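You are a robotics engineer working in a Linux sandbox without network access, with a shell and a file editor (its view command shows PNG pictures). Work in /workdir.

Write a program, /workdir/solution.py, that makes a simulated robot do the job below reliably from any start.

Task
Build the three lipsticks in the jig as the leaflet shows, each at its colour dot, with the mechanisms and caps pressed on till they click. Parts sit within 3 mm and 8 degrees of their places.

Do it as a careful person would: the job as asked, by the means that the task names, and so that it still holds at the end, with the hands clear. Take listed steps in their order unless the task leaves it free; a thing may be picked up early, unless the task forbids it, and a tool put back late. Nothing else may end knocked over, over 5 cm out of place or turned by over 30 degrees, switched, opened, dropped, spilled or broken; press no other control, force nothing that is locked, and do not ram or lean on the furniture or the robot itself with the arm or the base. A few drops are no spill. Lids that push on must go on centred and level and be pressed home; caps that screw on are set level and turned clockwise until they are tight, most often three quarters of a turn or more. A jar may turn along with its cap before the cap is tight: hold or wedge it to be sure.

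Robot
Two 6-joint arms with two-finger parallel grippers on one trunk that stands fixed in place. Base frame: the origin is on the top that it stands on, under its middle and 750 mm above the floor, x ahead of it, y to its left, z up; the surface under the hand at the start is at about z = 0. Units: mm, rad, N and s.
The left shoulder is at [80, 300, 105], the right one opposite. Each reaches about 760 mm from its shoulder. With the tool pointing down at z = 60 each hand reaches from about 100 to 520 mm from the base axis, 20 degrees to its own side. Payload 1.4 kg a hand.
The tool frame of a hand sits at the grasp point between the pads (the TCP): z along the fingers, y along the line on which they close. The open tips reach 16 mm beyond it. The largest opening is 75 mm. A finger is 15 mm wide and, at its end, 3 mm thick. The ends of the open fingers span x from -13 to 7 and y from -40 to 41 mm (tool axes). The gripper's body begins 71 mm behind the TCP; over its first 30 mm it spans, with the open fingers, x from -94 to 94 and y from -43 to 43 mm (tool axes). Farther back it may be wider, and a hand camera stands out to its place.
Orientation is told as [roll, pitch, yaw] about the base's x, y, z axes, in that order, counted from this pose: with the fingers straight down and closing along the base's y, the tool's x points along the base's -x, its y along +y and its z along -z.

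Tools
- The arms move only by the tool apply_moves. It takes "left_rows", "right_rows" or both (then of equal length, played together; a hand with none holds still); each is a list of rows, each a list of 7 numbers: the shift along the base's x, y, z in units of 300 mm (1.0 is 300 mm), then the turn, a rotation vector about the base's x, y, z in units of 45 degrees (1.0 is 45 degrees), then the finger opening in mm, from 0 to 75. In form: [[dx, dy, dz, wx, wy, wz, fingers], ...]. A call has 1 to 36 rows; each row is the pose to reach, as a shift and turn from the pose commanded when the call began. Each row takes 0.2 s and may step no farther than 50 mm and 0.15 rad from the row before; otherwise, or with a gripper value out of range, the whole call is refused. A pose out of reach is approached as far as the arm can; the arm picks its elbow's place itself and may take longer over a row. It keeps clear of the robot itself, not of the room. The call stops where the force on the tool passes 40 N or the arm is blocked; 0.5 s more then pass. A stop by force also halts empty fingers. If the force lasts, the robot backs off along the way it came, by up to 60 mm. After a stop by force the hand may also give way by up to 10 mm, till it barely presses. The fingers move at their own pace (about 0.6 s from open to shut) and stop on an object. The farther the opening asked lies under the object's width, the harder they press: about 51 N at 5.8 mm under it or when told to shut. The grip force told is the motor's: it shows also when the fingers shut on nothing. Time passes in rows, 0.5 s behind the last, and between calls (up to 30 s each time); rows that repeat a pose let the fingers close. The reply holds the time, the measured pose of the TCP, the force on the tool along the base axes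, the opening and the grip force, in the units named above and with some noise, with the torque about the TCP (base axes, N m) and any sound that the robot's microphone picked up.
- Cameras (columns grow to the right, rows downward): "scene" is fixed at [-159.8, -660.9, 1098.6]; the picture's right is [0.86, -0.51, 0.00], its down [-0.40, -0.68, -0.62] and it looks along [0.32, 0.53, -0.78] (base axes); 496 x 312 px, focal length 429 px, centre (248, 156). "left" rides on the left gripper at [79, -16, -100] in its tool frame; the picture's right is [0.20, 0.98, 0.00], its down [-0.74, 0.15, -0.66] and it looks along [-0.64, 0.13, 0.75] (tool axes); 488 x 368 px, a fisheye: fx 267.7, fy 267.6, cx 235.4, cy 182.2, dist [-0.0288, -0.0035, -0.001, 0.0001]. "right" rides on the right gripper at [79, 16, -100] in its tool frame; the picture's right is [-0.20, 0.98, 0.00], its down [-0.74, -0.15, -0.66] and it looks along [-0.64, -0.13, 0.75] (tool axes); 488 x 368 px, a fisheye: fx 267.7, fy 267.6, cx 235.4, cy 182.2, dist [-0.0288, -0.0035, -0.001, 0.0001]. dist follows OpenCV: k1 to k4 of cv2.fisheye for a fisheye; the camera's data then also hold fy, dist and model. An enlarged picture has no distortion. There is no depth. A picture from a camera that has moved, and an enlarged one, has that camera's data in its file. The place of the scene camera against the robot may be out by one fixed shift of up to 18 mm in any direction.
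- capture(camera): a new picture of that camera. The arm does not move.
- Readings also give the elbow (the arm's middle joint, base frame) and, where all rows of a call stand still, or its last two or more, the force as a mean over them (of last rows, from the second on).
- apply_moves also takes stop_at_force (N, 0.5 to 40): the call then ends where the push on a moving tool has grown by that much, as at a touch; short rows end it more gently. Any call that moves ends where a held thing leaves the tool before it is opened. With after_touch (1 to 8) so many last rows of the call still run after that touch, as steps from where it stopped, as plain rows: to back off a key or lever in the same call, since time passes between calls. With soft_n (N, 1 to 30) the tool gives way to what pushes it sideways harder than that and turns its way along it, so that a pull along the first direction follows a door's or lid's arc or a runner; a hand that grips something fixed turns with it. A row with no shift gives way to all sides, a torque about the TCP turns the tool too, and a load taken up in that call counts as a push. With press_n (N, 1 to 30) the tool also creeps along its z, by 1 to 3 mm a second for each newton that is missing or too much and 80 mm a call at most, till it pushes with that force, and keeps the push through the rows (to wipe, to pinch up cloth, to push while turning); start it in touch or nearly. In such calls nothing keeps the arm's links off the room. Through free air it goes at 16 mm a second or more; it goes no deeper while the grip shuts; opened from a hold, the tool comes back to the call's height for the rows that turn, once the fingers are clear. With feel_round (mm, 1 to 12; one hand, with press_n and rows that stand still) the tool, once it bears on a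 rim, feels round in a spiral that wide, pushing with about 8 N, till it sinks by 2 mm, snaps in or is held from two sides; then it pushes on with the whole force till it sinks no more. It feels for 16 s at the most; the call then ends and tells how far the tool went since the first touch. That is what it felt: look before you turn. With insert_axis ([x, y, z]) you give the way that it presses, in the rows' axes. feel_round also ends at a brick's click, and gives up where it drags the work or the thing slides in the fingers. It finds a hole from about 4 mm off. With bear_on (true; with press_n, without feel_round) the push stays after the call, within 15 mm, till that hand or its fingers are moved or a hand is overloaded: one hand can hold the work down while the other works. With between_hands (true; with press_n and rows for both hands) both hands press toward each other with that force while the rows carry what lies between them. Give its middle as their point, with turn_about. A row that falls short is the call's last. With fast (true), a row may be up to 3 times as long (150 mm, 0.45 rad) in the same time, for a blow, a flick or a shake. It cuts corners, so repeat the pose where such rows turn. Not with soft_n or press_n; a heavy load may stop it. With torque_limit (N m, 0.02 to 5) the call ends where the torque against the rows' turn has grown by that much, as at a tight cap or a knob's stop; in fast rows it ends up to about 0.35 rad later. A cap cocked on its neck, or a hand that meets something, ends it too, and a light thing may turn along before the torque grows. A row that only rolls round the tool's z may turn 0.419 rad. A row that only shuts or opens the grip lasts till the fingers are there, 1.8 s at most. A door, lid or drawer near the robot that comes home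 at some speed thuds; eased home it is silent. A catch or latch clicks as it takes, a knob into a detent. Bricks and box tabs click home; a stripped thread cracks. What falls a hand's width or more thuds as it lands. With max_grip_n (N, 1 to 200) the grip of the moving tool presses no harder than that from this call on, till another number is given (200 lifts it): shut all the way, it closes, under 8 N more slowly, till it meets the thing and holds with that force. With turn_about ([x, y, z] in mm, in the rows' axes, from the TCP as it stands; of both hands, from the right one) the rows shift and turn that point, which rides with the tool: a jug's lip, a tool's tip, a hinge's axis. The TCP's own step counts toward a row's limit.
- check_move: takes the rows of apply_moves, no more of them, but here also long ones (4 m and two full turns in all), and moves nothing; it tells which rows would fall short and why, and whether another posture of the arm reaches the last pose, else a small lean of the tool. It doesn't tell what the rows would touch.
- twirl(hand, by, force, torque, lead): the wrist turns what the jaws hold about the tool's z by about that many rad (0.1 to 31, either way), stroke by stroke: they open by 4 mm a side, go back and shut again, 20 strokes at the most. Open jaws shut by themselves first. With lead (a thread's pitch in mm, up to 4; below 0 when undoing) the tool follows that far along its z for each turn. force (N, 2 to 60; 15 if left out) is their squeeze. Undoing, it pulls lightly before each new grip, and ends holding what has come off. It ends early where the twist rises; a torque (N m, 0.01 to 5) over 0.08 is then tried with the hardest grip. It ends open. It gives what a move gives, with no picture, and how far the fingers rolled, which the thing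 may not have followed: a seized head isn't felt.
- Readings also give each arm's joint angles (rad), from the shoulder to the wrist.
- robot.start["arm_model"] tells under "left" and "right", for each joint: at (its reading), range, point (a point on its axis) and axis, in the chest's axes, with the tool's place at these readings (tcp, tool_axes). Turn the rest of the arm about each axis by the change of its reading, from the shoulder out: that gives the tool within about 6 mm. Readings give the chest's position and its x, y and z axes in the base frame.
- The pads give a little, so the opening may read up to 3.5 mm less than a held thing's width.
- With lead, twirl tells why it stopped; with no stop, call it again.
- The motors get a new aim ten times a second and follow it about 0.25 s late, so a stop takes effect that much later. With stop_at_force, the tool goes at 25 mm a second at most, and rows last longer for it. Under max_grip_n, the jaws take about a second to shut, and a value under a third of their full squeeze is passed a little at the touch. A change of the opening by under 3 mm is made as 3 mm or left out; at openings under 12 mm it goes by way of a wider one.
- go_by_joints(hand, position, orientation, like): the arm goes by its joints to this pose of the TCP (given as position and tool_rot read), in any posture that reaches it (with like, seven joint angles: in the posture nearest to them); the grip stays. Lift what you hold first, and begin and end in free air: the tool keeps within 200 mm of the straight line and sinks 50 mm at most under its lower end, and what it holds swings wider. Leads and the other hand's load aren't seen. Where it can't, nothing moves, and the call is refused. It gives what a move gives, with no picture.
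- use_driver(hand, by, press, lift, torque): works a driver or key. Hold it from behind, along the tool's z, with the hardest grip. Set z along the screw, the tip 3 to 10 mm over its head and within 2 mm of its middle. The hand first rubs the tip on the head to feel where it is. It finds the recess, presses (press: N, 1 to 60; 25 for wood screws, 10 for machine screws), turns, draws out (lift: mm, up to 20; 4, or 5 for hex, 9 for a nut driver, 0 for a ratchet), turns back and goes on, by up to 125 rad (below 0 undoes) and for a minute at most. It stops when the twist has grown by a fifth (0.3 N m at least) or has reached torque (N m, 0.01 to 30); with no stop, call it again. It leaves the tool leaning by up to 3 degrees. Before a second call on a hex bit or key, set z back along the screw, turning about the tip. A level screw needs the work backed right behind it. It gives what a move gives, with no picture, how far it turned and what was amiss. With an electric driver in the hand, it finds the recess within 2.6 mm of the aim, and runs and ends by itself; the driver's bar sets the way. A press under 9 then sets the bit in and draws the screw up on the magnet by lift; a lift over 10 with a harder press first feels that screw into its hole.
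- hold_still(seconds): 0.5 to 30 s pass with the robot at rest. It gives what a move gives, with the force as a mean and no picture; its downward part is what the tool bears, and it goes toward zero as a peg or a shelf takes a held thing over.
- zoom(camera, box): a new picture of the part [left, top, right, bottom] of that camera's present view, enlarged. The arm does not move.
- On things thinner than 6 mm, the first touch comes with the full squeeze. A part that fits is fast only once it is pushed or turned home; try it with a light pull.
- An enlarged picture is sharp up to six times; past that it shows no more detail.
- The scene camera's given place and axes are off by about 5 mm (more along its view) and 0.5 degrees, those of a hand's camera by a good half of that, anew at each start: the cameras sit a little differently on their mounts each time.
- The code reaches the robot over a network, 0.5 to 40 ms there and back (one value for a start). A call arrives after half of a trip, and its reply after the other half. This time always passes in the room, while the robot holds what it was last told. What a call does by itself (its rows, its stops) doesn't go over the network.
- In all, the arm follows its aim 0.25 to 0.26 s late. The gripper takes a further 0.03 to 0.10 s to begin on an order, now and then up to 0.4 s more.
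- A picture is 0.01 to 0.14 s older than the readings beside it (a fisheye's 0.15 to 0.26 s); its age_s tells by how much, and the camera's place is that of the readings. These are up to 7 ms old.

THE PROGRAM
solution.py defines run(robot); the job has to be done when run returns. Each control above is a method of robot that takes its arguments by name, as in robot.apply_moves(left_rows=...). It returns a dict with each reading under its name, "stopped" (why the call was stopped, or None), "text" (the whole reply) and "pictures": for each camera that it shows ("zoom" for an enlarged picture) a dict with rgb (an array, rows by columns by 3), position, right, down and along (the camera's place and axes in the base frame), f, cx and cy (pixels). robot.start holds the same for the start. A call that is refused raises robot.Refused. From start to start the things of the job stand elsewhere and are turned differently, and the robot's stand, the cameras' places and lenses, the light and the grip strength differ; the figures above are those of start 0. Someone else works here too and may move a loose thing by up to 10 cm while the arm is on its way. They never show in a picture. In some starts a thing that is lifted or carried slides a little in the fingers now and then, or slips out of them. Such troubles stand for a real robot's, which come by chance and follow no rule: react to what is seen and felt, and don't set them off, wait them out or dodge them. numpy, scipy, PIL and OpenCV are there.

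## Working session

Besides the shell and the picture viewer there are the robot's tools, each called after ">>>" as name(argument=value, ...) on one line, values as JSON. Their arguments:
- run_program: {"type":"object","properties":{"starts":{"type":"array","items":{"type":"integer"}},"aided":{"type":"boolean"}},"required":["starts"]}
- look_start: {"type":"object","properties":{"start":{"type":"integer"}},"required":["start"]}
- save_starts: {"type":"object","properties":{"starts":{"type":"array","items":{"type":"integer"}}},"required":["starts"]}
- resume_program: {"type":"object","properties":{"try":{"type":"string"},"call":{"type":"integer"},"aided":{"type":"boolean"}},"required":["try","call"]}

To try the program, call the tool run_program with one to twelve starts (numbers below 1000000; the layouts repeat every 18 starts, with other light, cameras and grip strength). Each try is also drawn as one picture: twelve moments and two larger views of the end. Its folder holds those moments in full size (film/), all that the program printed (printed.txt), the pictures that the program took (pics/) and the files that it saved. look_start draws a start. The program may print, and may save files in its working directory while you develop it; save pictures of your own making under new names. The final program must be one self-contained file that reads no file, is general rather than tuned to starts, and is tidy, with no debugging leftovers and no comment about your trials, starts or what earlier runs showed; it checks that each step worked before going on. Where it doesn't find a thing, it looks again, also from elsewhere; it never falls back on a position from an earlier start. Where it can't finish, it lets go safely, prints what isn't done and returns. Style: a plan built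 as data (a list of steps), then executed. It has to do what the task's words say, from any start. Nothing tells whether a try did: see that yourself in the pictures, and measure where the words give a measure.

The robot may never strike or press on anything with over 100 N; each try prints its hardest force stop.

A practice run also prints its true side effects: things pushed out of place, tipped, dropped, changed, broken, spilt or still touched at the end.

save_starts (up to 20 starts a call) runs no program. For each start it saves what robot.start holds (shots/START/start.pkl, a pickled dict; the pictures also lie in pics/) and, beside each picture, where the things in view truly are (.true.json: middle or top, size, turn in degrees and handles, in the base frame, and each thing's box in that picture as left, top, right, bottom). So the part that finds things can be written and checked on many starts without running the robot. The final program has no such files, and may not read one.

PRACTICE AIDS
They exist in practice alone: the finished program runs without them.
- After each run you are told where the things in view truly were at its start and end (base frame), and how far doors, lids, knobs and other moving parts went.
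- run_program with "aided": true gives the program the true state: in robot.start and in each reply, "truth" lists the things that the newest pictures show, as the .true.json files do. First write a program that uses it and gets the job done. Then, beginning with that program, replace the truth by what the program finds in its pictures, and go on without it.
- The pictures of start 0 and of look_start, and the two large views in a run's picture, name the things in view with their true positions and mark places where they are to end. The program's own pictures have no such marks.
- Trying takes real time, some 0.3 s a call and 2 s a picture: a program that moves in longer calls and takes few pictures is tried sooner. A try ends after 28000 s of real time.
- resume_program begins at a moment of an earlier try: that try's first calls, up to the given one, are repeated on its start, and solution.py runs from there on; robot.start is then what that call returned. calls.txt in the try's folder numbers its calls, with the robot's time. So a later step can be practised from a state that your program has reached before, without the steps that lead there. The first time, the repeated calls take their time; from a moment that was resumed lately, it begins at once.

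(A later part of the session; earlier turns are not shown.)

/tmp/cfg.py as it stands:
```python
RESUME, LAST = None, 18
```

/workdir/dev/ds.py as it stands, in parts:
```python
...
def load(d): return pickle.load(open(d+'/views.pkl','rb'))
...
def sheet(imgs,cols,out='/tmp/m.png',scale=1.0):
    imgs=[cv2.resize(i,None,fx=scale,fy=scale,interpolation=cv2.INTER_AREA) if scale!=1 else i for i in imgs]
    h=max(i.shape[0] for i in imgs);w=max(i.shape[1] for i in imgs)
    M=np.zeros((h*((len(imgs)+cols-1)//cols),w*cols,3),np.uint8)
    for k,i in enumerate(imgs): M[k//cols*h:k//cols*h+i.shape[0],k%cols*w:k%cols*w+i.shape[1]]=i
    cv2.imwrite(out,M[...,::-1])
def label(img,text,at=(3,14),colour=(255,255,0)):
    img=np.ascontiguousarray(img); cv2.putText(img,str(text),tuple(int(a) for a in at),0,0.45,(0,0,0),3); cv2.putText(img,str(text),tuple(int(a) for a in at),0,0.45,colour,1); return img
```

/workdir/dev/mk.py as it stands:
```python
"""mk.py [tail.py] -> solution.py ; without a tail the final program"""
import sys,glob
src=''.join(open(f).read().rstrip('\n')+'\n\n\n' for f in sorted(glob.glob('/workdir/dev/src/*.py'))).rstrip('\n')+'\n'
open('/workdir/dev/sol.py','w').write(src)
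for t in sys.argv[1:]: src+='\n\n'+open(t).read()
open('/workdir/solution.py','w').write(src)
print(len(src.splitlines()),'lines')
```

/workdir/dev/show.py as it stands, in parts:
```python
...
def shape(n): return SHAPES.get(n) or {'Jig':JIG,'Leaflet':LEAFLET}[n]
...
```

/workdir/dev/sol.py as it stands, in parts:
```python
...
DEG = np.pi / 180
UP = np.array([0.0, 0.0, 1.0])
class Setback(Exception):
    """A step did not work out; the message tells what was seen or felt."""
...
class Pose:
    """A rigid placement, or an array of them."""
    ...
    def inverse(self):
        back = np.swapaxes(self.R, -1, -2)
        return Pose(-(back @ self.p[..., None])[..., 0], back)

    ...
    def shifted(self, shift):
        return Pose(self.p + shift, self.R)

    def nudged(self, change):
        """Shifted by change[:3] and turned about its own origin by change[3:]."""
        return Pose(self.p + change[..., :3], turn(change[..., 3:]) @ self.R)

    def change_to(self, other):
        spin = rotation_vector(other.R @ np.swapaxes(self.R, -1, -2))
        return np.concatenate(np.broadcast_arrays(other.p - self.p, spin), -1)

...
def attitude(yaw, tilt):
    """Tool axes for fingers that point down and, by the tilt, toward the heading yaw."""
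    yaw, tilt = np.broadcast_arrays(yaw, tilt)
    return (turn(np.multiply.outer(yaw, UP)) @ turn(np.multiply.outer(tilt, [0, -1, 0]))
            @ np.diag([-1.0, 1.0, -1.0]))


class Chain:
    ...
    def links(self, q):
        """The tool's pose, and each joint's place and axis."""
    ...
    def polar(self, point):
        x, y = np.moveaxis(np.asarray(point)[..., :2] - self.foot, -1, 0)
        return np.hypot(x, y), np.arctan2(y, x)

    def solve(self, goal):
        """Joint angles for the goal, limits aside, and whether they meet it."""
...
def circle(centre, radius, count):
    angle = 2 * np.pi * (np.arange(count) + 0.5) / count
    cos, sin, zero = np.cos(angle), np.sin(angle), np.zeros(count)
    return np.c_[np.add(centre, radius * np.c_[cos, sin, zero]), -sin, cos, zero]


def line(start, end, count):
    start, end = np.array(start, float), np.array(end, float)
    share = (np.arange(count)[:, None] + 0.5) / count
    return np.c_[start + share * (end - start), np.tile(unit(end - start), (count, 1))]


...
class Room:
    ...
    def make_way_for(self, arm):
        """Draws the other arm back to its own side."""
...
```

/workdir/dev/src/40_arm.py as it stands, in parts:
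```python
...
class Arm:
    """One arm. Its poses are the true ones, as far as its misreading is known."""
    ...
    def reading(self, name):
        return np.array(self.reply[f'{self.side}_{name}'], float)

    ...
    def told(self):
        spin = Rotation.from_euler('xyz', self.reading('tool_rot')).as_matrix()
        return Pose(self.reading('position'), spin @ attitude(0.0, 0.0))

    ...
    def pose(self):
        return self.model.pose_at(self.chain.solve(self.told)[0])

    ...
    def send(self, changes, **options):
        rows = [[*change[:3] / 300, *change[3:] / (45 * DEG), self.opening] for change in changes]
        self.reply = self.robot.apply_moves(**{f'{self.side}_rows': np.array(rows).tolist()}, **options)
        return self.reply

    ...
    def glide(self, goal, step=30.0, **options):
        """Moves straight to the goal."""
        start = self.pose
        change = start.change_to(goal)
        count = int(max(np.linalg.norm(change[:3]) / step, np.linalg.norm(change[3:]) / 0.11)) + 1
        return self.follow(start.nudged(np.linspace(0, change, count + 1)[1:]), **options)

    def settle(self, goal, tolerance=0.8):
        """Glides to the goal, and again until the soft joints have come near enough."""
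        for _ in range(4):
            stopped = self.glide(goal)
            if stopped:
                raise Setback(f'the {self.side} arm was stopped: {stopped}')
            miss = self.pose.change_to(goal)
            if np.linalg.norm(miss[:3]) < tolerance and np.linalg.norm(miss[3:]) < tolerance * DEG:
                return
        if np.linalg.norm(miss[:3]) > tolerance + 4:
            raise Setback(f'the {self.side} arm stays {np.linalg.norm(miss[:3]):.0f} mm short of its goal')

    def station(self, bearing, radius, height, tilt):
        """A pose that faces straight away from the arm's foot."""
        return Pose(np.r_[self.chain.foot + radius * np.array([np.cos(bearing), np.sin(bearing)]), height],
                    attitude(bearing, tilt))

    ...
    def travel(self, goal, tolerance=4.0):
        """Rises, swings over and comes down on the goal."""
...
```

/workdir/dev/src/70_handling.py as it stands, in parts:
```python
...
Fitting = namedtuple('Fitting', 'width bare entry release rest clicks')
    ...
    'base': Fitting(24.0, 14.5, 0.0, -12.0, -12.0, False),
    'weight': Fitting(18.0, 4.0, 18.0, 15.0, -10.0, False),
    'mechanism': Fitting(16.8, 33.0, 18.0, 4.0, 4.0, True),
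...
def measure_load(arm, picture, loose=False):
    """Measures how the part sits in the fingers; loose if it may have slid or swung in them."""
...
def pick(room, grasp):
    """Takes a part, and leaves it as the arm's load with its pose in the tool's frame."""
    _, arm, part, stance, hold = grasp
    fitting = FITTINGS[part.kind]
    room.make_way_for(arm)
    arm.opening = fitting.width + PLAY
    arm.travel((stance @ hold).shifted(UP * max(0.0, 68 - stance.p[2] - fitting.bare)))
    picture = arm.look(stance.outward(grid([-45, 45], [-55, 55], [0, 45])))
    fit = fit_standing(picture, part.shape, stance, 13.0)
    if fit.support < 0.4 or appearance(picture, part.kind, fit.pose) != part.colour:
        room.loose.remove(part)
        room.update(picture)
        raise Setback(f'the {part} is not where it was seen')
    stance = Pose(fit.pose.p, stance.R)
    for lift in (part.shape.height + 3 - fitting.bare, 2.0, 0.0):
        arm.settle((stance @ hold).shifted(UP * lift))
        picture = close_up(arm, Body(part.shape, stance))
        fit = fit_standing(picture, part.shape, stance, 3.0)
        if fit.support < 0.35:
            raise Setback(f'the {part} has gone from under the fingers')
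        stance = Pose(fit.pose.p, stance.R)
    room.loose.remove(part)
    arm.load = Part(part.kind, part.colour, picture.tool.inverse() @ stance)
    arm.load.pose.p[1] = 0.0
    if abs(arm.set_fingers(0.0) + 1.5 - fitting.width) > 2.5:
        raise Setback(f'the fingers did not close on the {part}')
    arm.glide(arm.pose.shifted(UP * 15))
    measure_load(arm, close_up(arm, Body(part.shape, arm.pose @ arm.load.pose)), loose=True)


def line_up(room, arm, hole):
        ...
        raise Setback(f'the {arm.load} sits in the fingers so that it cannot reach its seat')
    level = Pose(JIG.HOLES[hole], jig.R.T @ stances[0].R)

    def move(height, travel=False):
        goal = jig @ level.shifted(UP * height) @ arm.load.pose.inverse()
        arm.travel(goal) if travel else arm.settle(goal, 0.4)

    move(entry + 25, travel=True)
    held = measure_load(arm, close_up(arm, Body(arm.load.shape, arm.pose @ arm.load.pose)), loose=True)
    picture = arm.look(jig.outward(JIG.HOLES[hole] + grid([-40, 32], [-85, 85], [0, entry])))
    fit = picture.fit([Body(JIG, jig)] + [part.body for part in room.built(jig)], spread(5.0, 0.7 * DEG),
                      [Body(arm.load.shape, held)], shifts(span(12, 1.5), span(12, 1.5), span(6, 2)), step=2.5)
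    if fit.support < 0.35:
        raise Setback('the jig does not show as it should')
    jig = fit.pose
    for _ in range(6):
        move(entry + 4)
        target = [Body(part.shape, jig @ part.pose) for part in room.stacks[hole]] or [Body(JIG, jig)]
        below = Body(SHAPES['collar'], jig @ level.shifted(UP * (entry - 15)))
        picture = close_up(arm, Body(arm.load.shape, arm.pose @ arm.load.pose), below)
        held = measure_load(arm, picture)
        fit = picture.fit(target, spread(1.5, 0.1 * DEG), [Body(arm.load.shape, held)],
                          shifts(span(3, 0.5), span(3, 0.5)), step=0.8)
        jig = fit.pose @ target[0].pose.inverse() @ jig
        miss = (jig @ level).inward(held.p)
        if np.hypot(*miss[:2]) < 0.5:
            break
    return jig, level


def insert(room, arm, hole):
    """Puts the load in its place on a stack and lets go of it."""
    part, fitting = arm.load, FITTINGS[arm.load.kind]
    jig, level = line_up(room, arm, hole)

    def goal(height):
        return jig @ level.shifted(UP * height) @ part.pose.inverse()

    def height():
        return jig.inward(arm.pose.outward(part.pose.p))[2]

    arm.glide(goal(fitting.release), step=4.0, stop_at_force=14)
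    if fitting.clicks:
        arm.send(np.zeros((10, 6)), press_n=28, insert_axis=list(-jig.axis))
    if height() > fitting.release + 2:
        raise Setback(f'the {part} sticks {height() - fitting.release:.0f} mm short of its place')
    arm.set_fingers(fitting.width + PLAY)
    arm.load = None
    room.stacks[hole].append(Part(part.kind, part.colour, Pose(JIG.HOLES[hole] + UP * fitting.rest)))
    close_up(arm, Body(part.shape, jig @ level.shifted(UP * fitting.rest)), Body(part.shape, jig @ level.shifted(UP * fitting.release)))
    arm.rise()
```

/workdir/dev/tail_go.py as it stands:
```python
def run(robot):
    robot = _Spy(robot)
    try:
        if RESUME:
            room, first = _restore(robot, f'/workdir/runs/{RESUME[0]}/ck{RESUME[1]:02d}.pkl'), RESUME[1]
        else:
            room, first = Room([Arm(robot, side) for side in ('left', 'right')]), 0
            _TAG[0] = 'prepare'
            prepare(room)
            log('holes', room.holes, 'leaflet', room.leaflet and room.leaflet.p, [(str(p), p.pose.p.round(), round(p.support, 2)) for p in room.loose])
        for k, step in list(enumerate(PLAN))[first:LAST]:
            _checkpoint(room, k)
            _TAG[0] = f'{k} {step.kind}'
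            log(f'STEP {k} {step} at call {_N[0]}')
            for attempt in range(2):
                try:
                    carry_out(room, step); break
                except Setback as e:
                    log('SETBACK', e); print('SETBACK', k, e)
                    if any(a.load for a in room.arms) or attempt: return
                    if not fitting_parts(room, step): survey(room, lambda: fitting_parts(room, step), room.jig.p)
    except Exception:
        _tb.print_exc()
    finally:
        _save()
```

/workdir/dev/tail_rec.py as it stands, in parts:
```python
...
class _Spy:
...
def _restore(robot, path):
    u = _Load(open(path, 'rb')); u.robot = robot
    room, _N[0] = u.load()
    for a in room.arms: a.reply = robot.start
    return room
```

```bash
cd /workdir && cat > /tmp/tail_x.py <<'E'
def run(robot):
    robot = _Spy(robot)
    room = _restore(robot, '/workdir/runs/016_start7/ck00.pkl')
    rng = np.random.default_rng(0); rec = []
    for arm, place, tilt in [(room.arms[0], [279, 96, 80], 8), (room.arms[0], [279, -100, 80], 20), (room.arms[1], [260, -240, 80], 8)]:
        room.make_way_for(arm)
        arm.travel(Pose(place, attitude(arm.chain.polar(np.array(place))[1], tilt * DEG)))
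        def go(tag, ch, n=2, **o):
            before = arm.told; t = arm.reply['clock']
            arm.send(np.tile(ch, (n, 1)) if np.ndim(ch) == 1 else ch, **o)
            rec.append((tag, arm.side, tilt, np.atleast_2d(ch)[-1], before.p, before.R, arm.told.p, arm.told.R, arm.reply['clock'] - t, arm.reading('wrist_force')))
        for k in range(4): go('hold', np.zeros(6), 1)
        q0 = arm.chain.solve(arm.told)[0]; q = q0.copy()
        for k in range(70):
            new = q0 + 0.8 * (q - q0) + rng.normal(0, 1, 6) * np.array([.2, .2, .25, .5, .5, .5]) * DEG
            go('rand', arm.chain.links(q)[0].change_to(arm.chain.links(new)[0]), 2); q = new
            if k % 10 == 0: go('hold', np.zeros(6), 2)
        for o in ({}, dict(stop_at_force=14)):
            go('up', np.r_[0, 0, 16., 0, 0, 0]); go('hold', np.zeros(6), 1)
            go('down' + str(o), np.outer([4, 8, 12, 16, 16], [0, 0, -1., 0, 0, 0]), **o)
            go('hold', np.zeros(6), 1); go('hold', np.zeros(6), 1)
    pickle.dump(rec, open('rec.pkl', 'wb'))
E
python dev/mk.py dev/tail_rec.py /tmp/tail_x.py
```

```text
1308 lines
```

>>> resume_program(try="016_start7", call=70)

```text
start 7: the program ran to its end; ended at 424 s after 283 calls; force stops 0; side effects: none; picture: runs/017_start7/film.png
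truly, at the start (base frame, mm): red lipstick base middle [249.0, 255.0, 19.0], turned -81.0 degrees; steel weight middle [255.0, -187.0, 10.0], turned -89.0 degrees; pink dummy bullet middle [340.0, 46.0, 20.0], turned 75.0 degrees; gold collar middle [309.0, 264.0, 9.0], turned -81.0 degrees; black lipstick base middle [258.0, 199.0, 19.0], turned -81.0 degrees; steel weight middle [256.0, -243.0, 10.0], turned -89.0 degrees; red dummy bullet middle [339.0, 88.0, 20.0], turned 145.0 degrees; gold collar middle [315.0, -186.0, 9.0], turned -89.0 degrees; teal lipstick base middle [240.0, 310.0, 19.0], turned -81.0 degrees; steel weight middle [257.0, -299.0, 10.0], turned -89.0 degrees; purple dummy bullet middle [90.0, -11.0, 20.0], turned -21.0 degrees; gold collar middle [317.0, -298.0, 9.0], turned -89.0 degrees; silver mechanism middle [375.0, -185.0, 31.0], turned -89.0 degrees; red lipstick cap middle [377.0, 218.0, 24.0], turned -81.0 degrees; silver mechanism middle [376.0, -241.0, 31.0], turned -89.0 degrees; black lipstick cap middle [359.0, 329.0, 24.0], turned -81.0 degrees
truly, at the end (base frame, mm): red lipstick base middle [249.0, 255.0, 19.0], turned -81.0 degrees; steel weight middle [255.0, -187.0, 10.0], turned -89.0 degrees; pink dummy bullet middle [340.0, 46.0, 20.0], turned 75.0 degrees; gold collar middle [309.0, 264.0, 9.0], turned -81.0 degrees; black lipstick base middle [258.0, 199.0, 19.0], turned -81.0 degrees; steel weight middle [256.0, -243.0, 10.0], turned -89.0 degrees; red dummy bullet middle [339.0, 88.0, 20.0], turned 145.0 degrees; gold collar middle [315.0, -186.0, 9.0], turned -89.0 degrees; teal lipstick base middle [240.0, 310.0, 19.0], turned -81.0 degrees; steel weight middle [257.0, -299.0, 10.0], turned -89.0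 degrees; purple dummy bullet middle [90.0, -11.0, 20.0], turned -21.0 degrees; gold collar middle [317.0, -298.0, 9.0], turned -89.0 degrees; silver mechanism middle [375.0, -185.0, 31.0], turned -89.0 degrees; red lipstick cap middle [377.0, 218.0, 24.0], turned -81.0 degrees; silver mechanism middle [376.0, -241.0, 31.0], turned -89.0 degrees; black lipstick cap middle [359.0, 329.0, 24.0], turned -81.0 degrees
```

```bash
cd /workdir/dev && cat > play0.py <<'E'
from ds import *
class R_:
    def __init__(s,k): s.start=pickle.load(open(f'/workdir/shots/{k}/start.pkl','rb'))
rec=pickle.load(open('/workdir/runs/017_start7/rec.pkl','rb'))
ims=[]
for side,tilt in [('left',8),('left',20),('right',8)]:
    ch=Arm(R_(7),side).chain
    L=[r for r in rec if r[1]==side and r[2]==tilt]
    cmd=Pose(L[0][4],L[0][5]);C=[];Q=[]
    for r in L:
        cmd=cmd.nudged(r[3]);C.append(ch.solve(cmd)[0]);Q.append(ch.solve(Pose(r[6],r[7]))[0])
        if r[0]!='rand' and side=='left' and tilt==8: print(r[0],r[3][:3],r[6]-r[4],'%.1f'%r[8])
    C=np.degrees(C);Q=np.degrees(Q)
    for j in range(6):
        im=np.full((200,660,3),255,np.uint8);m=C[:81,j].mean();s=80/np.abs(C[:81,j]-m).max()
        for A,c in((C,(255,0,0)),(Q,(0,0,255))): cv2.polylines(im,[np.c_[np.arange(81)*8+5,100-(A[:81,j]-m)*s].astype(np.int32)],False,c,1,cv2.LINE_AA)
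        ims.append(label(im,f'{side}{tilt} j{j} full {80/s:.2f}'))
    # play fit
    for j in range(6):
        best=None
        for d in np.arange(0,1,0.01):
          for o in np.arange(-1,1.01,0.02):
            prev=Q[:80,j];c=C[1:81,j]+o;pred=np.clip(prev,c-d,c+d);e=np.std(pred-Q[1:81,j])+abs(np.mean(pred-Q[1:81,j]))
            if best is None or e<best[0]: best=e,d,o
        print(side,tilt,j,'rms %.3f band %.2f offset %.2f'%best)
sheet(ims[:12],2)
E
python play0.py
```

```text
hold [0. 0. 0.] [0.1 0.  0. ] 0.8
hold [0. 0. 0.] [-0.1  0.  -0.1] 0.7
hold [0. 0. 0.] [0. 0. 0.] 0.8
hold [0. 0. 0.] [0.  0.1 0. ] 0.7
hold [0. 0. 0.] [0. 0. 0.] 0.9
hold [0. 0. 0.] [-0.5 -0.5  0.1] 0.9
hold [0. 0. 0.] [0. 0. 0.] 1.0
hold [0. 0. 0.] [0. 0. 0.] 0.9
hold [0. 0. 0.] [ 0.   0.  -0.1] 1.0
hold [0. 0. 0.] [0. 0. 0.] 1.0
hold [0. 0. 0.] [0. 0. 0.] 1.0
up [ 0.  0. 16.] [-0.5  0.2 13.7] 1.0
hold [0. 0. 0.] [0.1 0.1 0.1] 0.7
down{} [  0.   0. -16.] [  0.4  -0.1 -12.3] 1.5
hold [0. 0. 0.] [-0.1 -0.1  0. ] 0.8
hold [0. 0. 0.] [0. 0. 0.] 0.8
up [ 0.  0. 16.] [-0.3  1.  12.5] 0.9
hold [0. 0. 0.] [0. 0. 0.] 0.8
down{'stop_at_force': 14} [  0.   0. -16.] [ -0.3  -0.5 -13.5] 1.5
hold [0. 0. 0.] [0. 0. 0.] 0.8
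hold [0. 0. 0.] [0.  0.1 0. ] 0.7
left 8 0 rms 0.100 band 0.08 offset 0.04
left 8 1 rms 0.112 band 0.18 offset -0.14
left 8 2 rms 0.170 band 0.12 offset -0.04
left 8 3 rms 0.176 band 0.13 offset 0.00
left 8 4 rms 0.111 band 0.12 offset 0.12
left 8 5 rms 0.137 band 0.12 offset 0.28
left 20 0 rms 0.071 band 0.09 offset 0.10
left 20 1 rms 0.108 band 0.22 offset 0.30
left 20 2 rms 0.232 band 0.08 offset -0.24
left 20 3 rms 0.220 band 0.12 offset 0.34
left 20 4 rms 0.130 band 0.13 offset -0.10
left 20 5 rms 0.125 band 0.14 offset -0.08
right 8 0 rms 0.119 band 0.10 offset 0.12
right 8 1 rms 0.121 band 0.09 offset 0.10
right 8 2 rms 0.117 band 0.12 offset 0.28
right 8 3 rms 0.120 band 0.19 offset -0.14
right 8 4 rms 0.131 band 0.13 offset 0.04
right 8 5 rms 0.167 band 0.14 offset -0.26
```

View /tmp/m.png

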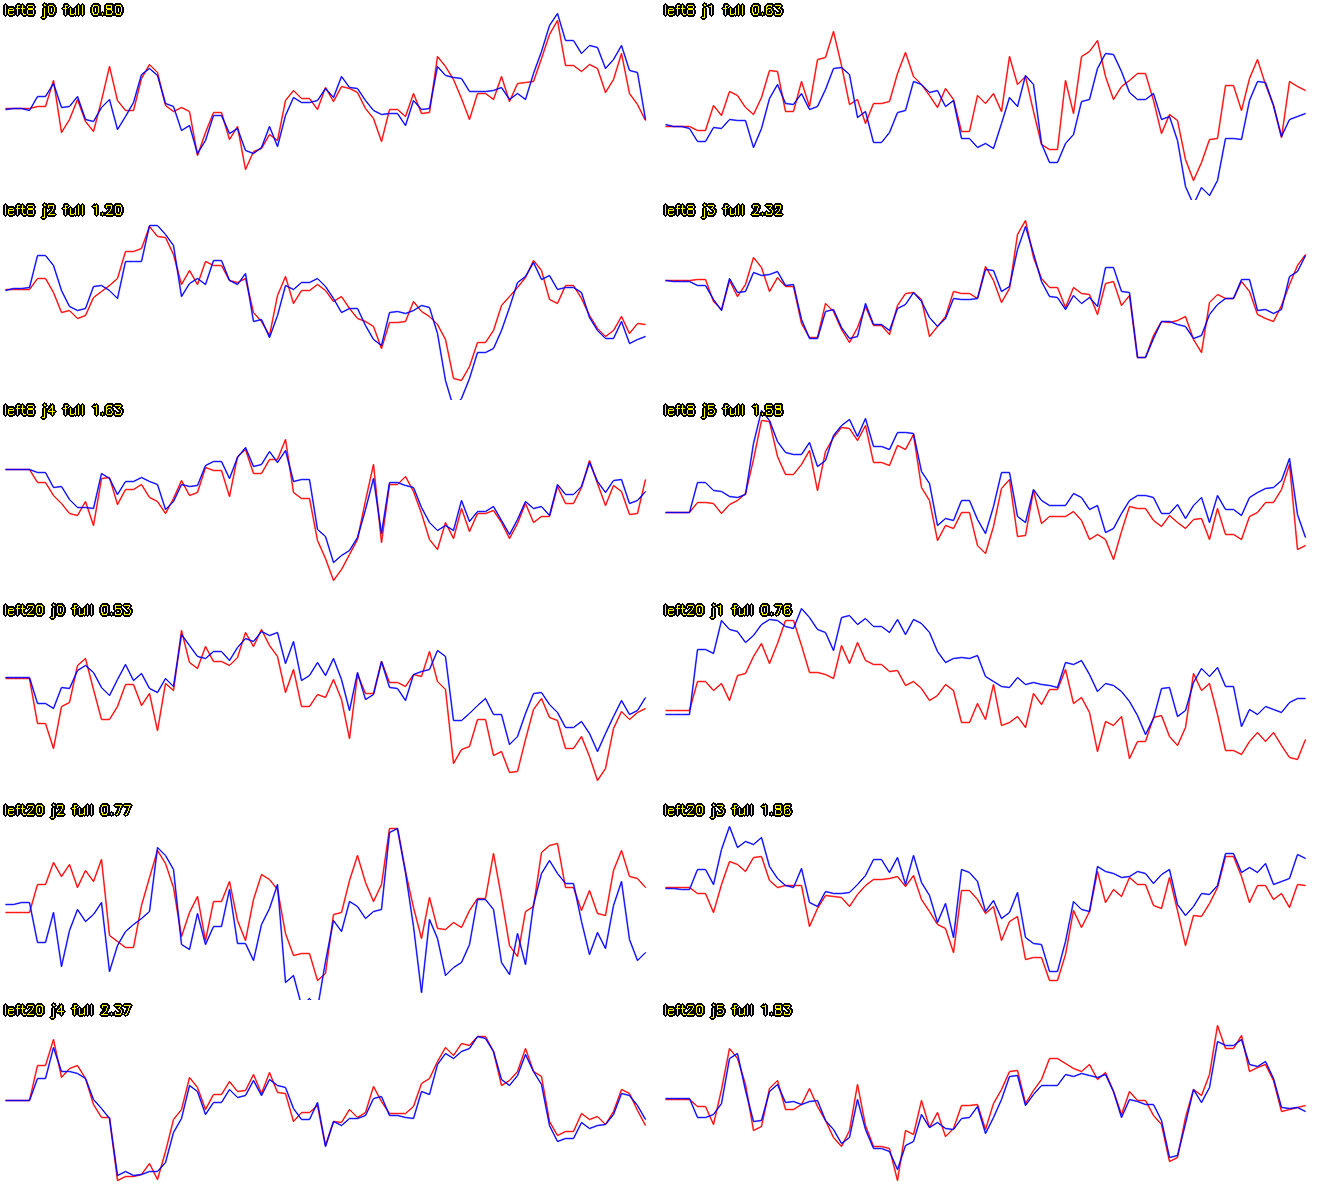

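```bash
cd /workdir/dev && cat > play1.py <<'E'
from ds import *
class R_:
    def __init__(s,k): s.start=pickle.load(open(f'/workdir/shots/{k}/start.pkl','rb'))
rec=pickle.load(open('/workdir/runs/017_start7/rec.pkl','rb'))
ims=[]
for side,tilt in [('left',8),('left',20),('right',8)]:
    ch=Arm(R_(7),side).chain
    L=[r for r in rec if r[1]==side and r[2]==tilt][:81]
    cmd=Pose(L[0][4],L[0][5]);C=[];Q=[];E=[]
    for r in L:
        cmd=cmd.nudged(r[3]);m=Pose(r[6],r[7]);C.append(ch.solve(cmd)[0]);Q.append(ch.solve(m)[0]);E.append(cmd.change_to(m))
    C=np.degrees(C);Q=np.degrees(Q);E=np.array(E)
    dC=np.diff(C,axis=0);dQ=np.diff(Q,axis=0);R=(Q-C)[1:]
    print(side,tilt,'cart sd',E.std(0)[:3],np.degrees(E.std(0)[3:]))
    ok=np.abs(dC).sum(1)>0.01
    for j in range(6):
        X=np.c_[np.ones(len(dC)),np.sign(dC[:,j])*np.minimum(1,np.abs(dC[:,j])/0.15),dC,(Q-C)[:-1,j],C[1:,j]-C[:,j].mean()][ok]
        w=np.linalg.lstsq(X,R[ok,j],rcond=None)[0];print(j,'sd %.3f -> %.3f'%(R[ok,j].std(),(R[ok,j]-X@w).std()),w[1:])
        if tilt==8 or 1:
            im=np.full((220,220,3),255,np.uint8);cv2.line(im,(0,110),(220,110),(200,200,200));cv2.line(im,(110,0),(110,220),(200,200,200))
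            o=np.median(R[:,j])
            for a,b in zip((C[1:,j]+o-Q[:-1,j])[ok],dQ[ok,j]): cv2.circle(im,(int(110+a*110),int(110-b*110)),2,(255,0,0),-1)
            ims.append(label(im,f'{side}{tilt} j{j}'))
sheet(ims,6)
E
python play1.py
```

```text
left 8 cart sd [0.8  0.8  0.82] [0.2  0.19 0.17]
0 sd 0.130 -> 0.083 [ 0.03 -0.44  0.01 -0.01 -0.01 -0.05 -0.    0.65  0.05]
1 sd 0.180 -> 0.090 [-0.06  0.04 -0.47 -0.05 -0.01  0.03  0.03  0.54  0.19]
2 sd 0.190 -> 0.150 [-0.01  0.05  0.18 -0.12  0.01 -0.05 -0.03  0.44  0.07]
3 sd 0.222 -> 0.171 [-0.02  0.05  0.01 -0.23 -0.14  0.02  0.08  0.35 -0.02]
4 sd 0.161 -> 0.099 [-0.08  0.03 -0.11  0.01 -0.03 -0.08 -0.02  0.37 -0.04]
5 sd 0.166 -> 0.117 [-0.04  0.04  0.05  0.01 -0.04 -0.03 -0.1   0.01 -0.09]
left 20 cart sd [0.78 0.61 1.38] [0.18 0.19 0.17]
0 sd 0.097 -> 0.058 [-0.01 -0.25  0.03  0.01  0.   -0.01  0.    0.49 -0.1 ]
1 sd 0.171 -> 0.099 [-0.02 -0.   -0.54 -0.04  0.03  0.01  0.01  0.47  0.01]
2 sd 0.239 -> 0.219 [-0.1   0.13 -0.05  0.22  0.04 -0.02 -0.03  0.28 -0.12]
3 sd 0.225 -> 0.210 [-0.07 -0.08  0.11  0.09 -0.02  0.   -0.02  0.19  0.02]
4 sd 0.177 -> 0.127 [-0.04 -0.02  0.11 -0.02 -0.02 -0.13 -0.    0.21 -0.01]
5 sd 0.172 -> 0.114 [-0.   -0.07  0.13 -0.11 -0.    0.02 -0.2   0.16 -0.02]
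right 8 cart sd [0.72 0.65 0.74] [0.17 0.18 0.2 ]
0 sd 0.143 -> 0.099 [ 0.06 -0.57  0.06  0.05 -0.    0.02  0.01  0.62  0.04]
1 sd 0.150 -> 0.120 [-0.13 -0.02  0.21 -0.07  0.02  0.02 -0.04  0.37  0.06]
2 sd 0.142 -> 0.114 [-0.05  0.02  0.03 -0.14  0.03 -0.01  0.05  0.2   0.03]
3 sd 0.191 -> 0.119 [-0.09 -0.03 -0.08 -0.06 -0.1  -0.01 -0.03  0.49  0.02]
4 sd 0.161 -> 0.122 [-0.07 -0.02 -0.07 -0.09 -0.03 -0.08 -0.02  0.21  0.  ]
5 sd 0.213 -> 0.144 [ 0.   -0.06  0.06 -0.05  0.03  0.05 -0.3   0.33  0.03]
```

View /tmp/m.png

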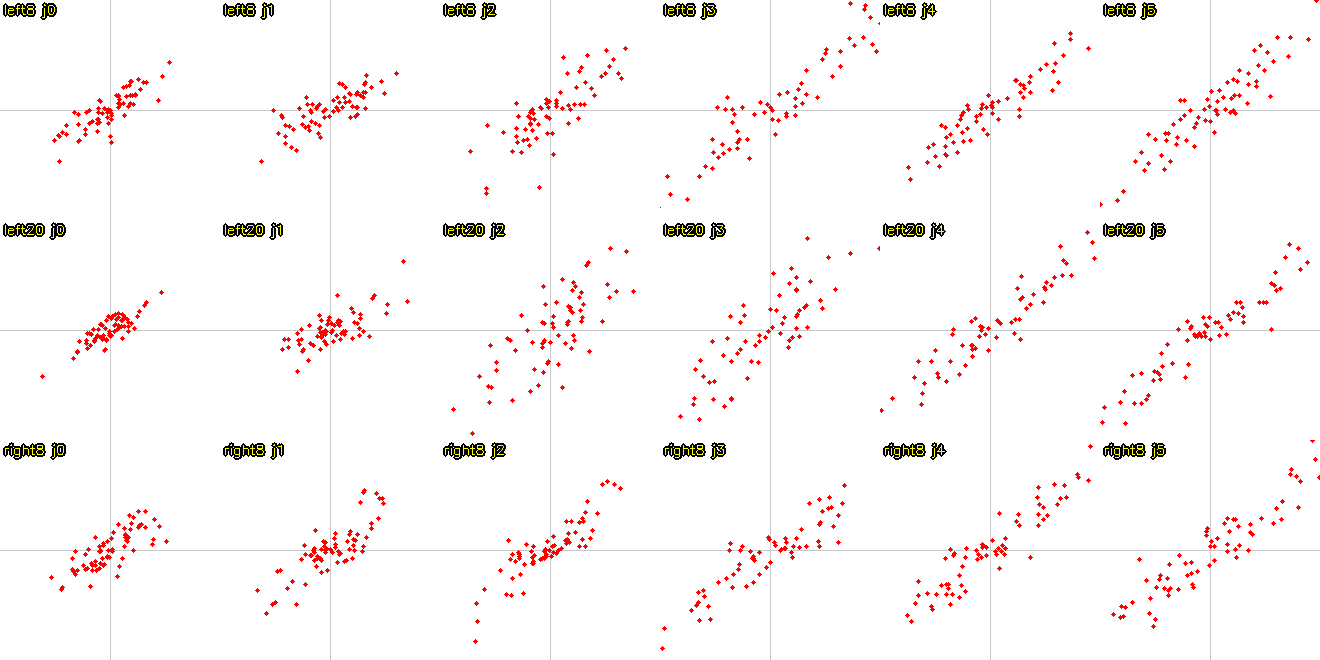

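```bash
cd /workdir && cat > /tmp/tail_x.py <<'E'
def run(robot):
    robot = _Spy(robot)
    room = _restore(robot, '/workdir/runs/016_start7/ck00.pkl')
    arm, place, tilt = room.arms[0], [279, 96, 100], 8
    arm.travel(Pose(place, attitude(arm.chain.polar(np.array(place))[1], tilt * DEG)))
    Z = np.r_[0, 0, 1., 0, 0, 0]
    def test(name, calls, n=10):
        P = []
        for k in range(n + 1):
            for ch, o in calls: arm.send(ch, **o)
            P.append(arm.told)
        E = np.array([P[1].change_to(p) for p in P[1:]])
        print(name, 'sd', E.std(0)[:3], E.std(0)[3:] / DEG, 'step sd', np.diff(E, axis=0).std(0)[:3], 'last', E[-1, :3])
    test('updown 2 calls', [(np.outer([10, 10], Z), {}), (np.outer([-10, -10], Z), {})])
    test('updown 1 call', [(np.outer([10, 10, 0, 0], Z), {})])
    test('slow', [(np.outer([10, 10], Z), {}), (np.outer(-np.r_[1:11, 10, 10], Z), {})])
    test('long hold', [(np.outer([10, 10], Z), {}), (np.outer([-10] * 8, Z), {})])
    test('one row', [(np.outer([10], Z), {}), (np.outer([-10], Z), {})])
    test('stop', [(np.outer([10, 10], Z), {}), (np.outer([-10, -10], Z), dict(stop_at_force=14))])
    test('soft', [(np.outer([10, 10], Z), {}), (np.outer([-5, -10, -10], Z), dict(soft_n=2))])
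    for k in range(12):
        b = arm.told; arm.send(np.outer([-0.25] * 2, Z)); print(b.change_to(arm.told)[:3], end='')
    print()
    for k in range(12):
        b = arm.told; arm.send(np.outer([0.25] * 2, [0, 1, 0, 0, 0, 0])); print(b.change_to(arm.told)[:3], end='')
    print()
    for k in range(5):
        b = arm.told; r = arm.send(np.zeros((1, 6)), press_n=3, insert_axis=[0, 0, -1]); print(b.change_to(arm.told)[:3], r['clock'], end='')
        if arm.pose.p[2] < 70: break
    print(r['text'][:100], [l for l in r['text'].splitlines() if not l.startswith(('left', 'right', 'chest'))])
    print(robot.check_move(left_rows=[[0, 0, 0.1, 0, 0, 0, 75], [-0.6, 0.2, -0.2, 0, 0, 0, 75], [1, 0, 0.1, 0, 0, 0, 75]]))
E
python dev/mk.py dev/tail_rec.py /tmp/tail_x.py
```

```text
1317 lines
```

>>> resume_program(try="016_start7", call=70)

```text
start 7: the program ran to its end; ended at 352 s after 175 calls; force stops 0; side effects: none; picture: runs/018_start7/film.png
truly, at the start (base frame, mm): red lipstick base middle [249.0, 255.0, 19.0], turned -81.0 degrees; steel weight middle [255.0, -187.0, 10.0], turned -89.0 degrees; pink dummy bullet middle [340.0, 46.0, 20.0], turned 75.0 degrees; gold collar middle [309.0, 264.0, 9.0], turned -81.0 degrees; black lipstick base middle [258.0, 199.0, 19.0], turned -81.0 degrees; steel weight middle [256.0, -243.0, 10.0], turned -89.0 degrees; red dummy bullet middle [339.0, 88.0, 20.0], turned 145.0 degrees; gold collar middle [315.0, -186.0, 9.0], turned -89.0 degrees; teal lipstick base middle [240.0, 310.0, 19.0], turned -81.0 degrees; steel weight middle [257.0, -299.0, 10.0], turned -89.0 degrees; purple dummy bullet middle [90.0, -11.0, 20.0], turned -21.0 degrees; gold collar middle [317.0, -298.0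, 9.0], turned -89.0 degrees; silver mechanism middle [375.0, -185.0, 31.0], turned -89.0 degrees; red lipstick cap middle [377.0, 218.0, 24.0], turned -81.0 degrees; silver mechanism middle [376.0, -241.0, 31.0], turned -89.0 degrees; black lipstick cap middle [359.0, 329.0, 24.0], turned -81.0 degrees
truly, at the end (base frame, mm): red lipstick base middle [249.0, 255.0, 19.0], turned -81.0 degrees; steel weight middle [255.0, -187.0, 10.0], turned -89.0 degrees; gold collar middle [309.0, 264.0, 9.0], turned -81.0 degrees; black lipstick base middle [258.0, 199.0, 19.0], turned -81.0 degrees; steel weight middle [256.0, -243.0, 10.0], turned -89.0 degrees; gold collar middle [315.0, -186.0, 9.0], turned -89.0 degrees; teal lipstick base middle [240.0, 310.0, 19.0], turned -81.0 degrees; steel weight middle [257.0, -299.0, 10.0], turned -89.0 degrees; purple dummy bullet middle [90.0, -11.0, 20.0], turned -21.0 degrees; gold collar middle [317.0, -298.0, 9.0], turned -89.0 degrees; silver mechanism middle [375.0, -185.0, 31.0], turned -89.0 degrees; red lipstick cap middle [377.0, 218.0, 24.0], turned -81.0 degrees; silver mechanism middle [376.0, -241.0, 31.0], turned -89.0 degrees; black lipstick cap middle [359.0, 329.0, 24.0], turned -81.0 degrees; silver mechanism middle [377.0, -297.0, 31.0], turned -89.0 degrees; teal lipstick cap middle [368.0, 274.0, 24.0], turned -81.0 degrees
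updown 2 calls sd [0.41 0.23 0.44] [0.04 0.07 0.07] step sd [0.54 0.35 0.68] last [ 0.4  0.1 -0.5]
updown 1 call sd [0.5  0.31 0.48] [0.07 0.1  0.08] step sd [0.71 0.43 0.62] last [ 0.2 -0.6  1.1]
slow sd [0.31 0.42 0.71] [0.06 0.06 0.04] step sd [0.36 0.7  1.33] last [0.7 0.3 0.4]
long hold sd [0.47 0.31 0.72] [0.05 0.06 0.05] step sd [0.35 0.49 0.82] last [-1.1  0.  -0.3]
one row sd [0.33 0.52 0.88] [0.04 0.05 0.06] step sd [0.49 0.37 0.92] last [ 0.4  0.7 -0.7]
stop sd [0.35 0.27 0.41] [0.03 0.06 0.04] step sd [0.54 0.49 0.62] last [ 0.2  0.  -0.3]
soft sd [0.38 0.41 0.45] [0.05 0.06 0.05] step sd [0.36 0.42 0.55] last [-0.5  0.4  0.5]
[0. 0. 0.][-0.3  0.  -0.9][0.4 0.3 0. ][0. 0. 0.][ 0.1 -0.1 -0.7][0.  0.1 0. ][0. 0. 0.][0.3 0.2 0. ][0. 0. 0.][0.  0.1 0. ][ 0.3 -0.2 -0.3][0.  0.1 0. ]
[0. 0. 0.][-0.1 -0.3 -0.2][0. 0. 0.][-0.6  0.8 -1.2][0. 0. 0.][-0.2 -0.1  0. ][ 0.1  0.2 -0.4][0.4 0.5 0.3][0.  0.1 0. ][0.  0.  0.1][0. 0. 0.][0. 0. 0.]
[-0.3  0.3 -1.5] 349.4[ 0.4  0.1 -0.8] 350.2[-0.9 -0.1 -1.9] 350.9[ 0.7  0.4 -0.5] 351.7[-0.5  0.1 -2.3] 352.4clock: 352.4
left_position: [278.4, 104.6, 92.0]
left_tool_rot: [-0.023, -0.103, -0.723]
left_wrist_ ['clock: 352.4']
{'stopped': None, 'text': 'left hand would fall short: row 3 (row 3: joint 4 at its end (1 is at the shoulder); short by 111.0 mm and 0.0 rad; no clear posture reaches the last pose from here; it does with the tool turned by [0.035, -0.524, 0.052] rad about the base axes)', 'left hand would fall short': 'row 3 (row 3: joint 4 at its end (1 is at the shoulder); short by 111.0 mm and 0.0 rad; no clear posture reaches the last pose from here; it does with the tool turned by [0.035, -0.524, 0.052] rad about the base axes)', 'pictures': {}}
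```

```bash
cd /workdir
python - <<'E'
def sub(f,a,b,n=1):
    s=open(f).read(); assert s.count(a)>=1,(f,a); open(f,'w').write(s.replace(a,b,n))
f='/workdir/dev/src/40_arm.py'
s=open(f).read()
a=s.index("    def settle"); b=s.index("    def station")
s=s[:a]+'''    def ease(self, goal, gain, **options):
        """Moves to the goal's height, and makes up for a share of all other error. Each move scatters
        a little, and a full correction would only add to that."""
        here = self.pose
        change = here.change_to(goal)
        return self.glide(here.nudged(change * [gain, gain, 1, gain, gain, gain]), **options)

    def settle(self, goal, tolerance, **options):
        """Glides to the goal, and again until the soft joints have come near enough."""
        for gain in (1.0, 0.7, 0.7, 0.7):
            stopped = self.ease(goal, gain, **options)
            if stopped:
                raise Setback(f'the {self.side} arm was stopped: {stopped}')
            miss = self.pose.change_to(goal)
            if np.linalg.norm(miss[:3]) < tolerance and np.linalg.norm(miss[3:]) < tolerance * DEG:
                return
        if np.linalg.norm(miss[:3]) > tolerance + 4:
            raise Setback(f'the {self.side} arm stays {np.linalg.norm(miss[:3]):.0f} mm short of its goal')

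'''+s[b:]
open(f,'w').write(s)
f='/workdir/dev/src/70_handling.py'
sub(f,"'weight': Fitting(18.0, 4.0, 18.0, 15.0,","'weight': Fitting(18.0, 4.5, 18.0, 14.5,")
sub(f,'''    for lift in (part.shape.height + 3 - fitting.bare, 2.0, 0.0):
        arm.settle((stance @ hold).shifted(UP * lift))
''','''    for lift, tolerance in [(part.shape.height + 4 - fitting.bare, 3.0), (0.0, 1.3)]:
        arm.settle((stance @ hold).shifted(UP * lift), tolerance, step=10.0, stop_at_force=15)
''')
s=open(f).read()
a=s.index("    def move(height"); b=s.index("    held = measure_load(arm, close_up")
s=s[:a]+'''    def goal(height):
        return jig @ level.shifted(UP * height) @ arm.load.pose.inverse()

    arm.travel(goal(entry + 25))
'''+s[b:]
s=s.replace('''    for _ in range(6):
        move(entry + 4)
''','''    arm.ease(goal(entry + 14), 1.0)
    for gap in (8, 4, 4, 4, 4, 4):
        arm.ease(goal(entry + gap), 0.6)
''')
s=s.replace("        if np.hypot(*miss[:2]) < 0.5:\n","        if gap == 4 and np.hypot(*miss[:2]) < 0.9:\n")
s=s.replace("    arm.glide(goal(fitting.release), step=4.0, stop_at_force=14)\n","    arm.ease(goal(fitting.release - 2 * (fitting.release == fitting.rest)), 0.4, step=3.0, stop_at_force=14)\n")
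open(f,'w').write(s)
E
echo "RESUME, LAST = ('016_start7',0), 18" > /tmp/cfg.py; python dev/mk.py dev/tail_rec.py /tmp/cfg.py dev/tail_go.py
```

```text
1321 lines
```

>>> resume_program(try="016_start7", call=70, aided=true)

```text
start 7: the program ran to its end; ended at 255 s after 106 calls; force stops 0; side effects: lip weight is still touched; picture: runs/019_start7/film.png
truly, at the start (base frame, mm): red lipstick base middle [249.0, 255.0, 19.0], turned -81.0 degrees; steel weight middle [255.0, -187.0, 10.0], turned -89.0 degrees; pink dummy bullet middle [340.0, 46.0, 20.0], turned 75.0 degrees; gold collar middle [309.0, 264.0, 9.0], turned -81.0 degrees; black lipstick base middle [258.0, 199.0, 19.0], turned -81.0 degrees; steel weight middle [256.0, -243.0, 10.0], turned -89.0 degrees; red dummy bullet middle [339.0, 88.0, 20.0], turned 145.0 degrees; gold collar middle [315.0, -186.0, 9.0], turned -89.0 degrees; teal lipstick base middle [240.0, 310.0, 19.0], turned -81.0 degrees; steel weight middle [257.0, -299.0, 10.0], turned -89.0 degrees; purple dummy bullet middle [90.0, -11.0, 20.0], turned -21.0 degrees; gold collar middle [317.0, -298.0, 9.0], turned -89.0 degrees; silver mechanism middle [375.0, -185.0, 31.0], turned -89.0 degrees; red lipstick cap middle [377.0, 218.0, 24.0], turned -81.0 degrees; silver mechanism middle [376.0, -241.0, 31.0], turned -89.0 degrees; black lipstick cap middle [359.0, 329.0, 24.0], turned -81.0 degrees
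truly, at the end (base frame, mm): red lipstick base middle [279.0, 96.0, 23.0], turned -130.0 degrees; steel weight middle [277.0, 94.0, 46.0], turned -57.0 degrees; pink dummy bullet middle [340.0, 46.0, 20.0], turned 75.0 degrees; gold collar middle [309.0, 264.0, 9.0], turned -81.0 degrees; black lipstick base middle [279.0, 30.0, 23.0], turned -119.0 degrees; red dummy bullet middle [339.0, 88.0, 20.0], turned 145.0 degrees; teal lipstick base middle [279.0, -36.0, 23.0], turned -170.0 degrees; steel weight middle [257.0, -299.0, 10.0], turned -89.0 degrees; purple dummy bullet middle [90.0, -11.0, 20.0], turned -21.0 degrees; gold collar middle [317.0, -298.0, 9.0], turned -89.0 degrees; silver mechanism middle [375.0, -185.0, 31.0], turned -89.0 degrees; red lipstick cap middle [377.0, 218.0, 24.0], turned -81.0 degrees; silver mechanism middle [376.0, -241.0, 31.0], turned -89.0 degrees; black lipstick cap middle [359.0, 329.0, 24.0], turned -81.0 degrees; silver mechanism middle [377.0, -297.0, 31.0], turned -89.0 degrees; teal lipstick cap middle [368.0, 274.0, 24.0], turned -81.0 degrees
SETBACK 1 the black base is not where it was seen
SETBACK 3 the weight sticks 2 mm short of its place
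```

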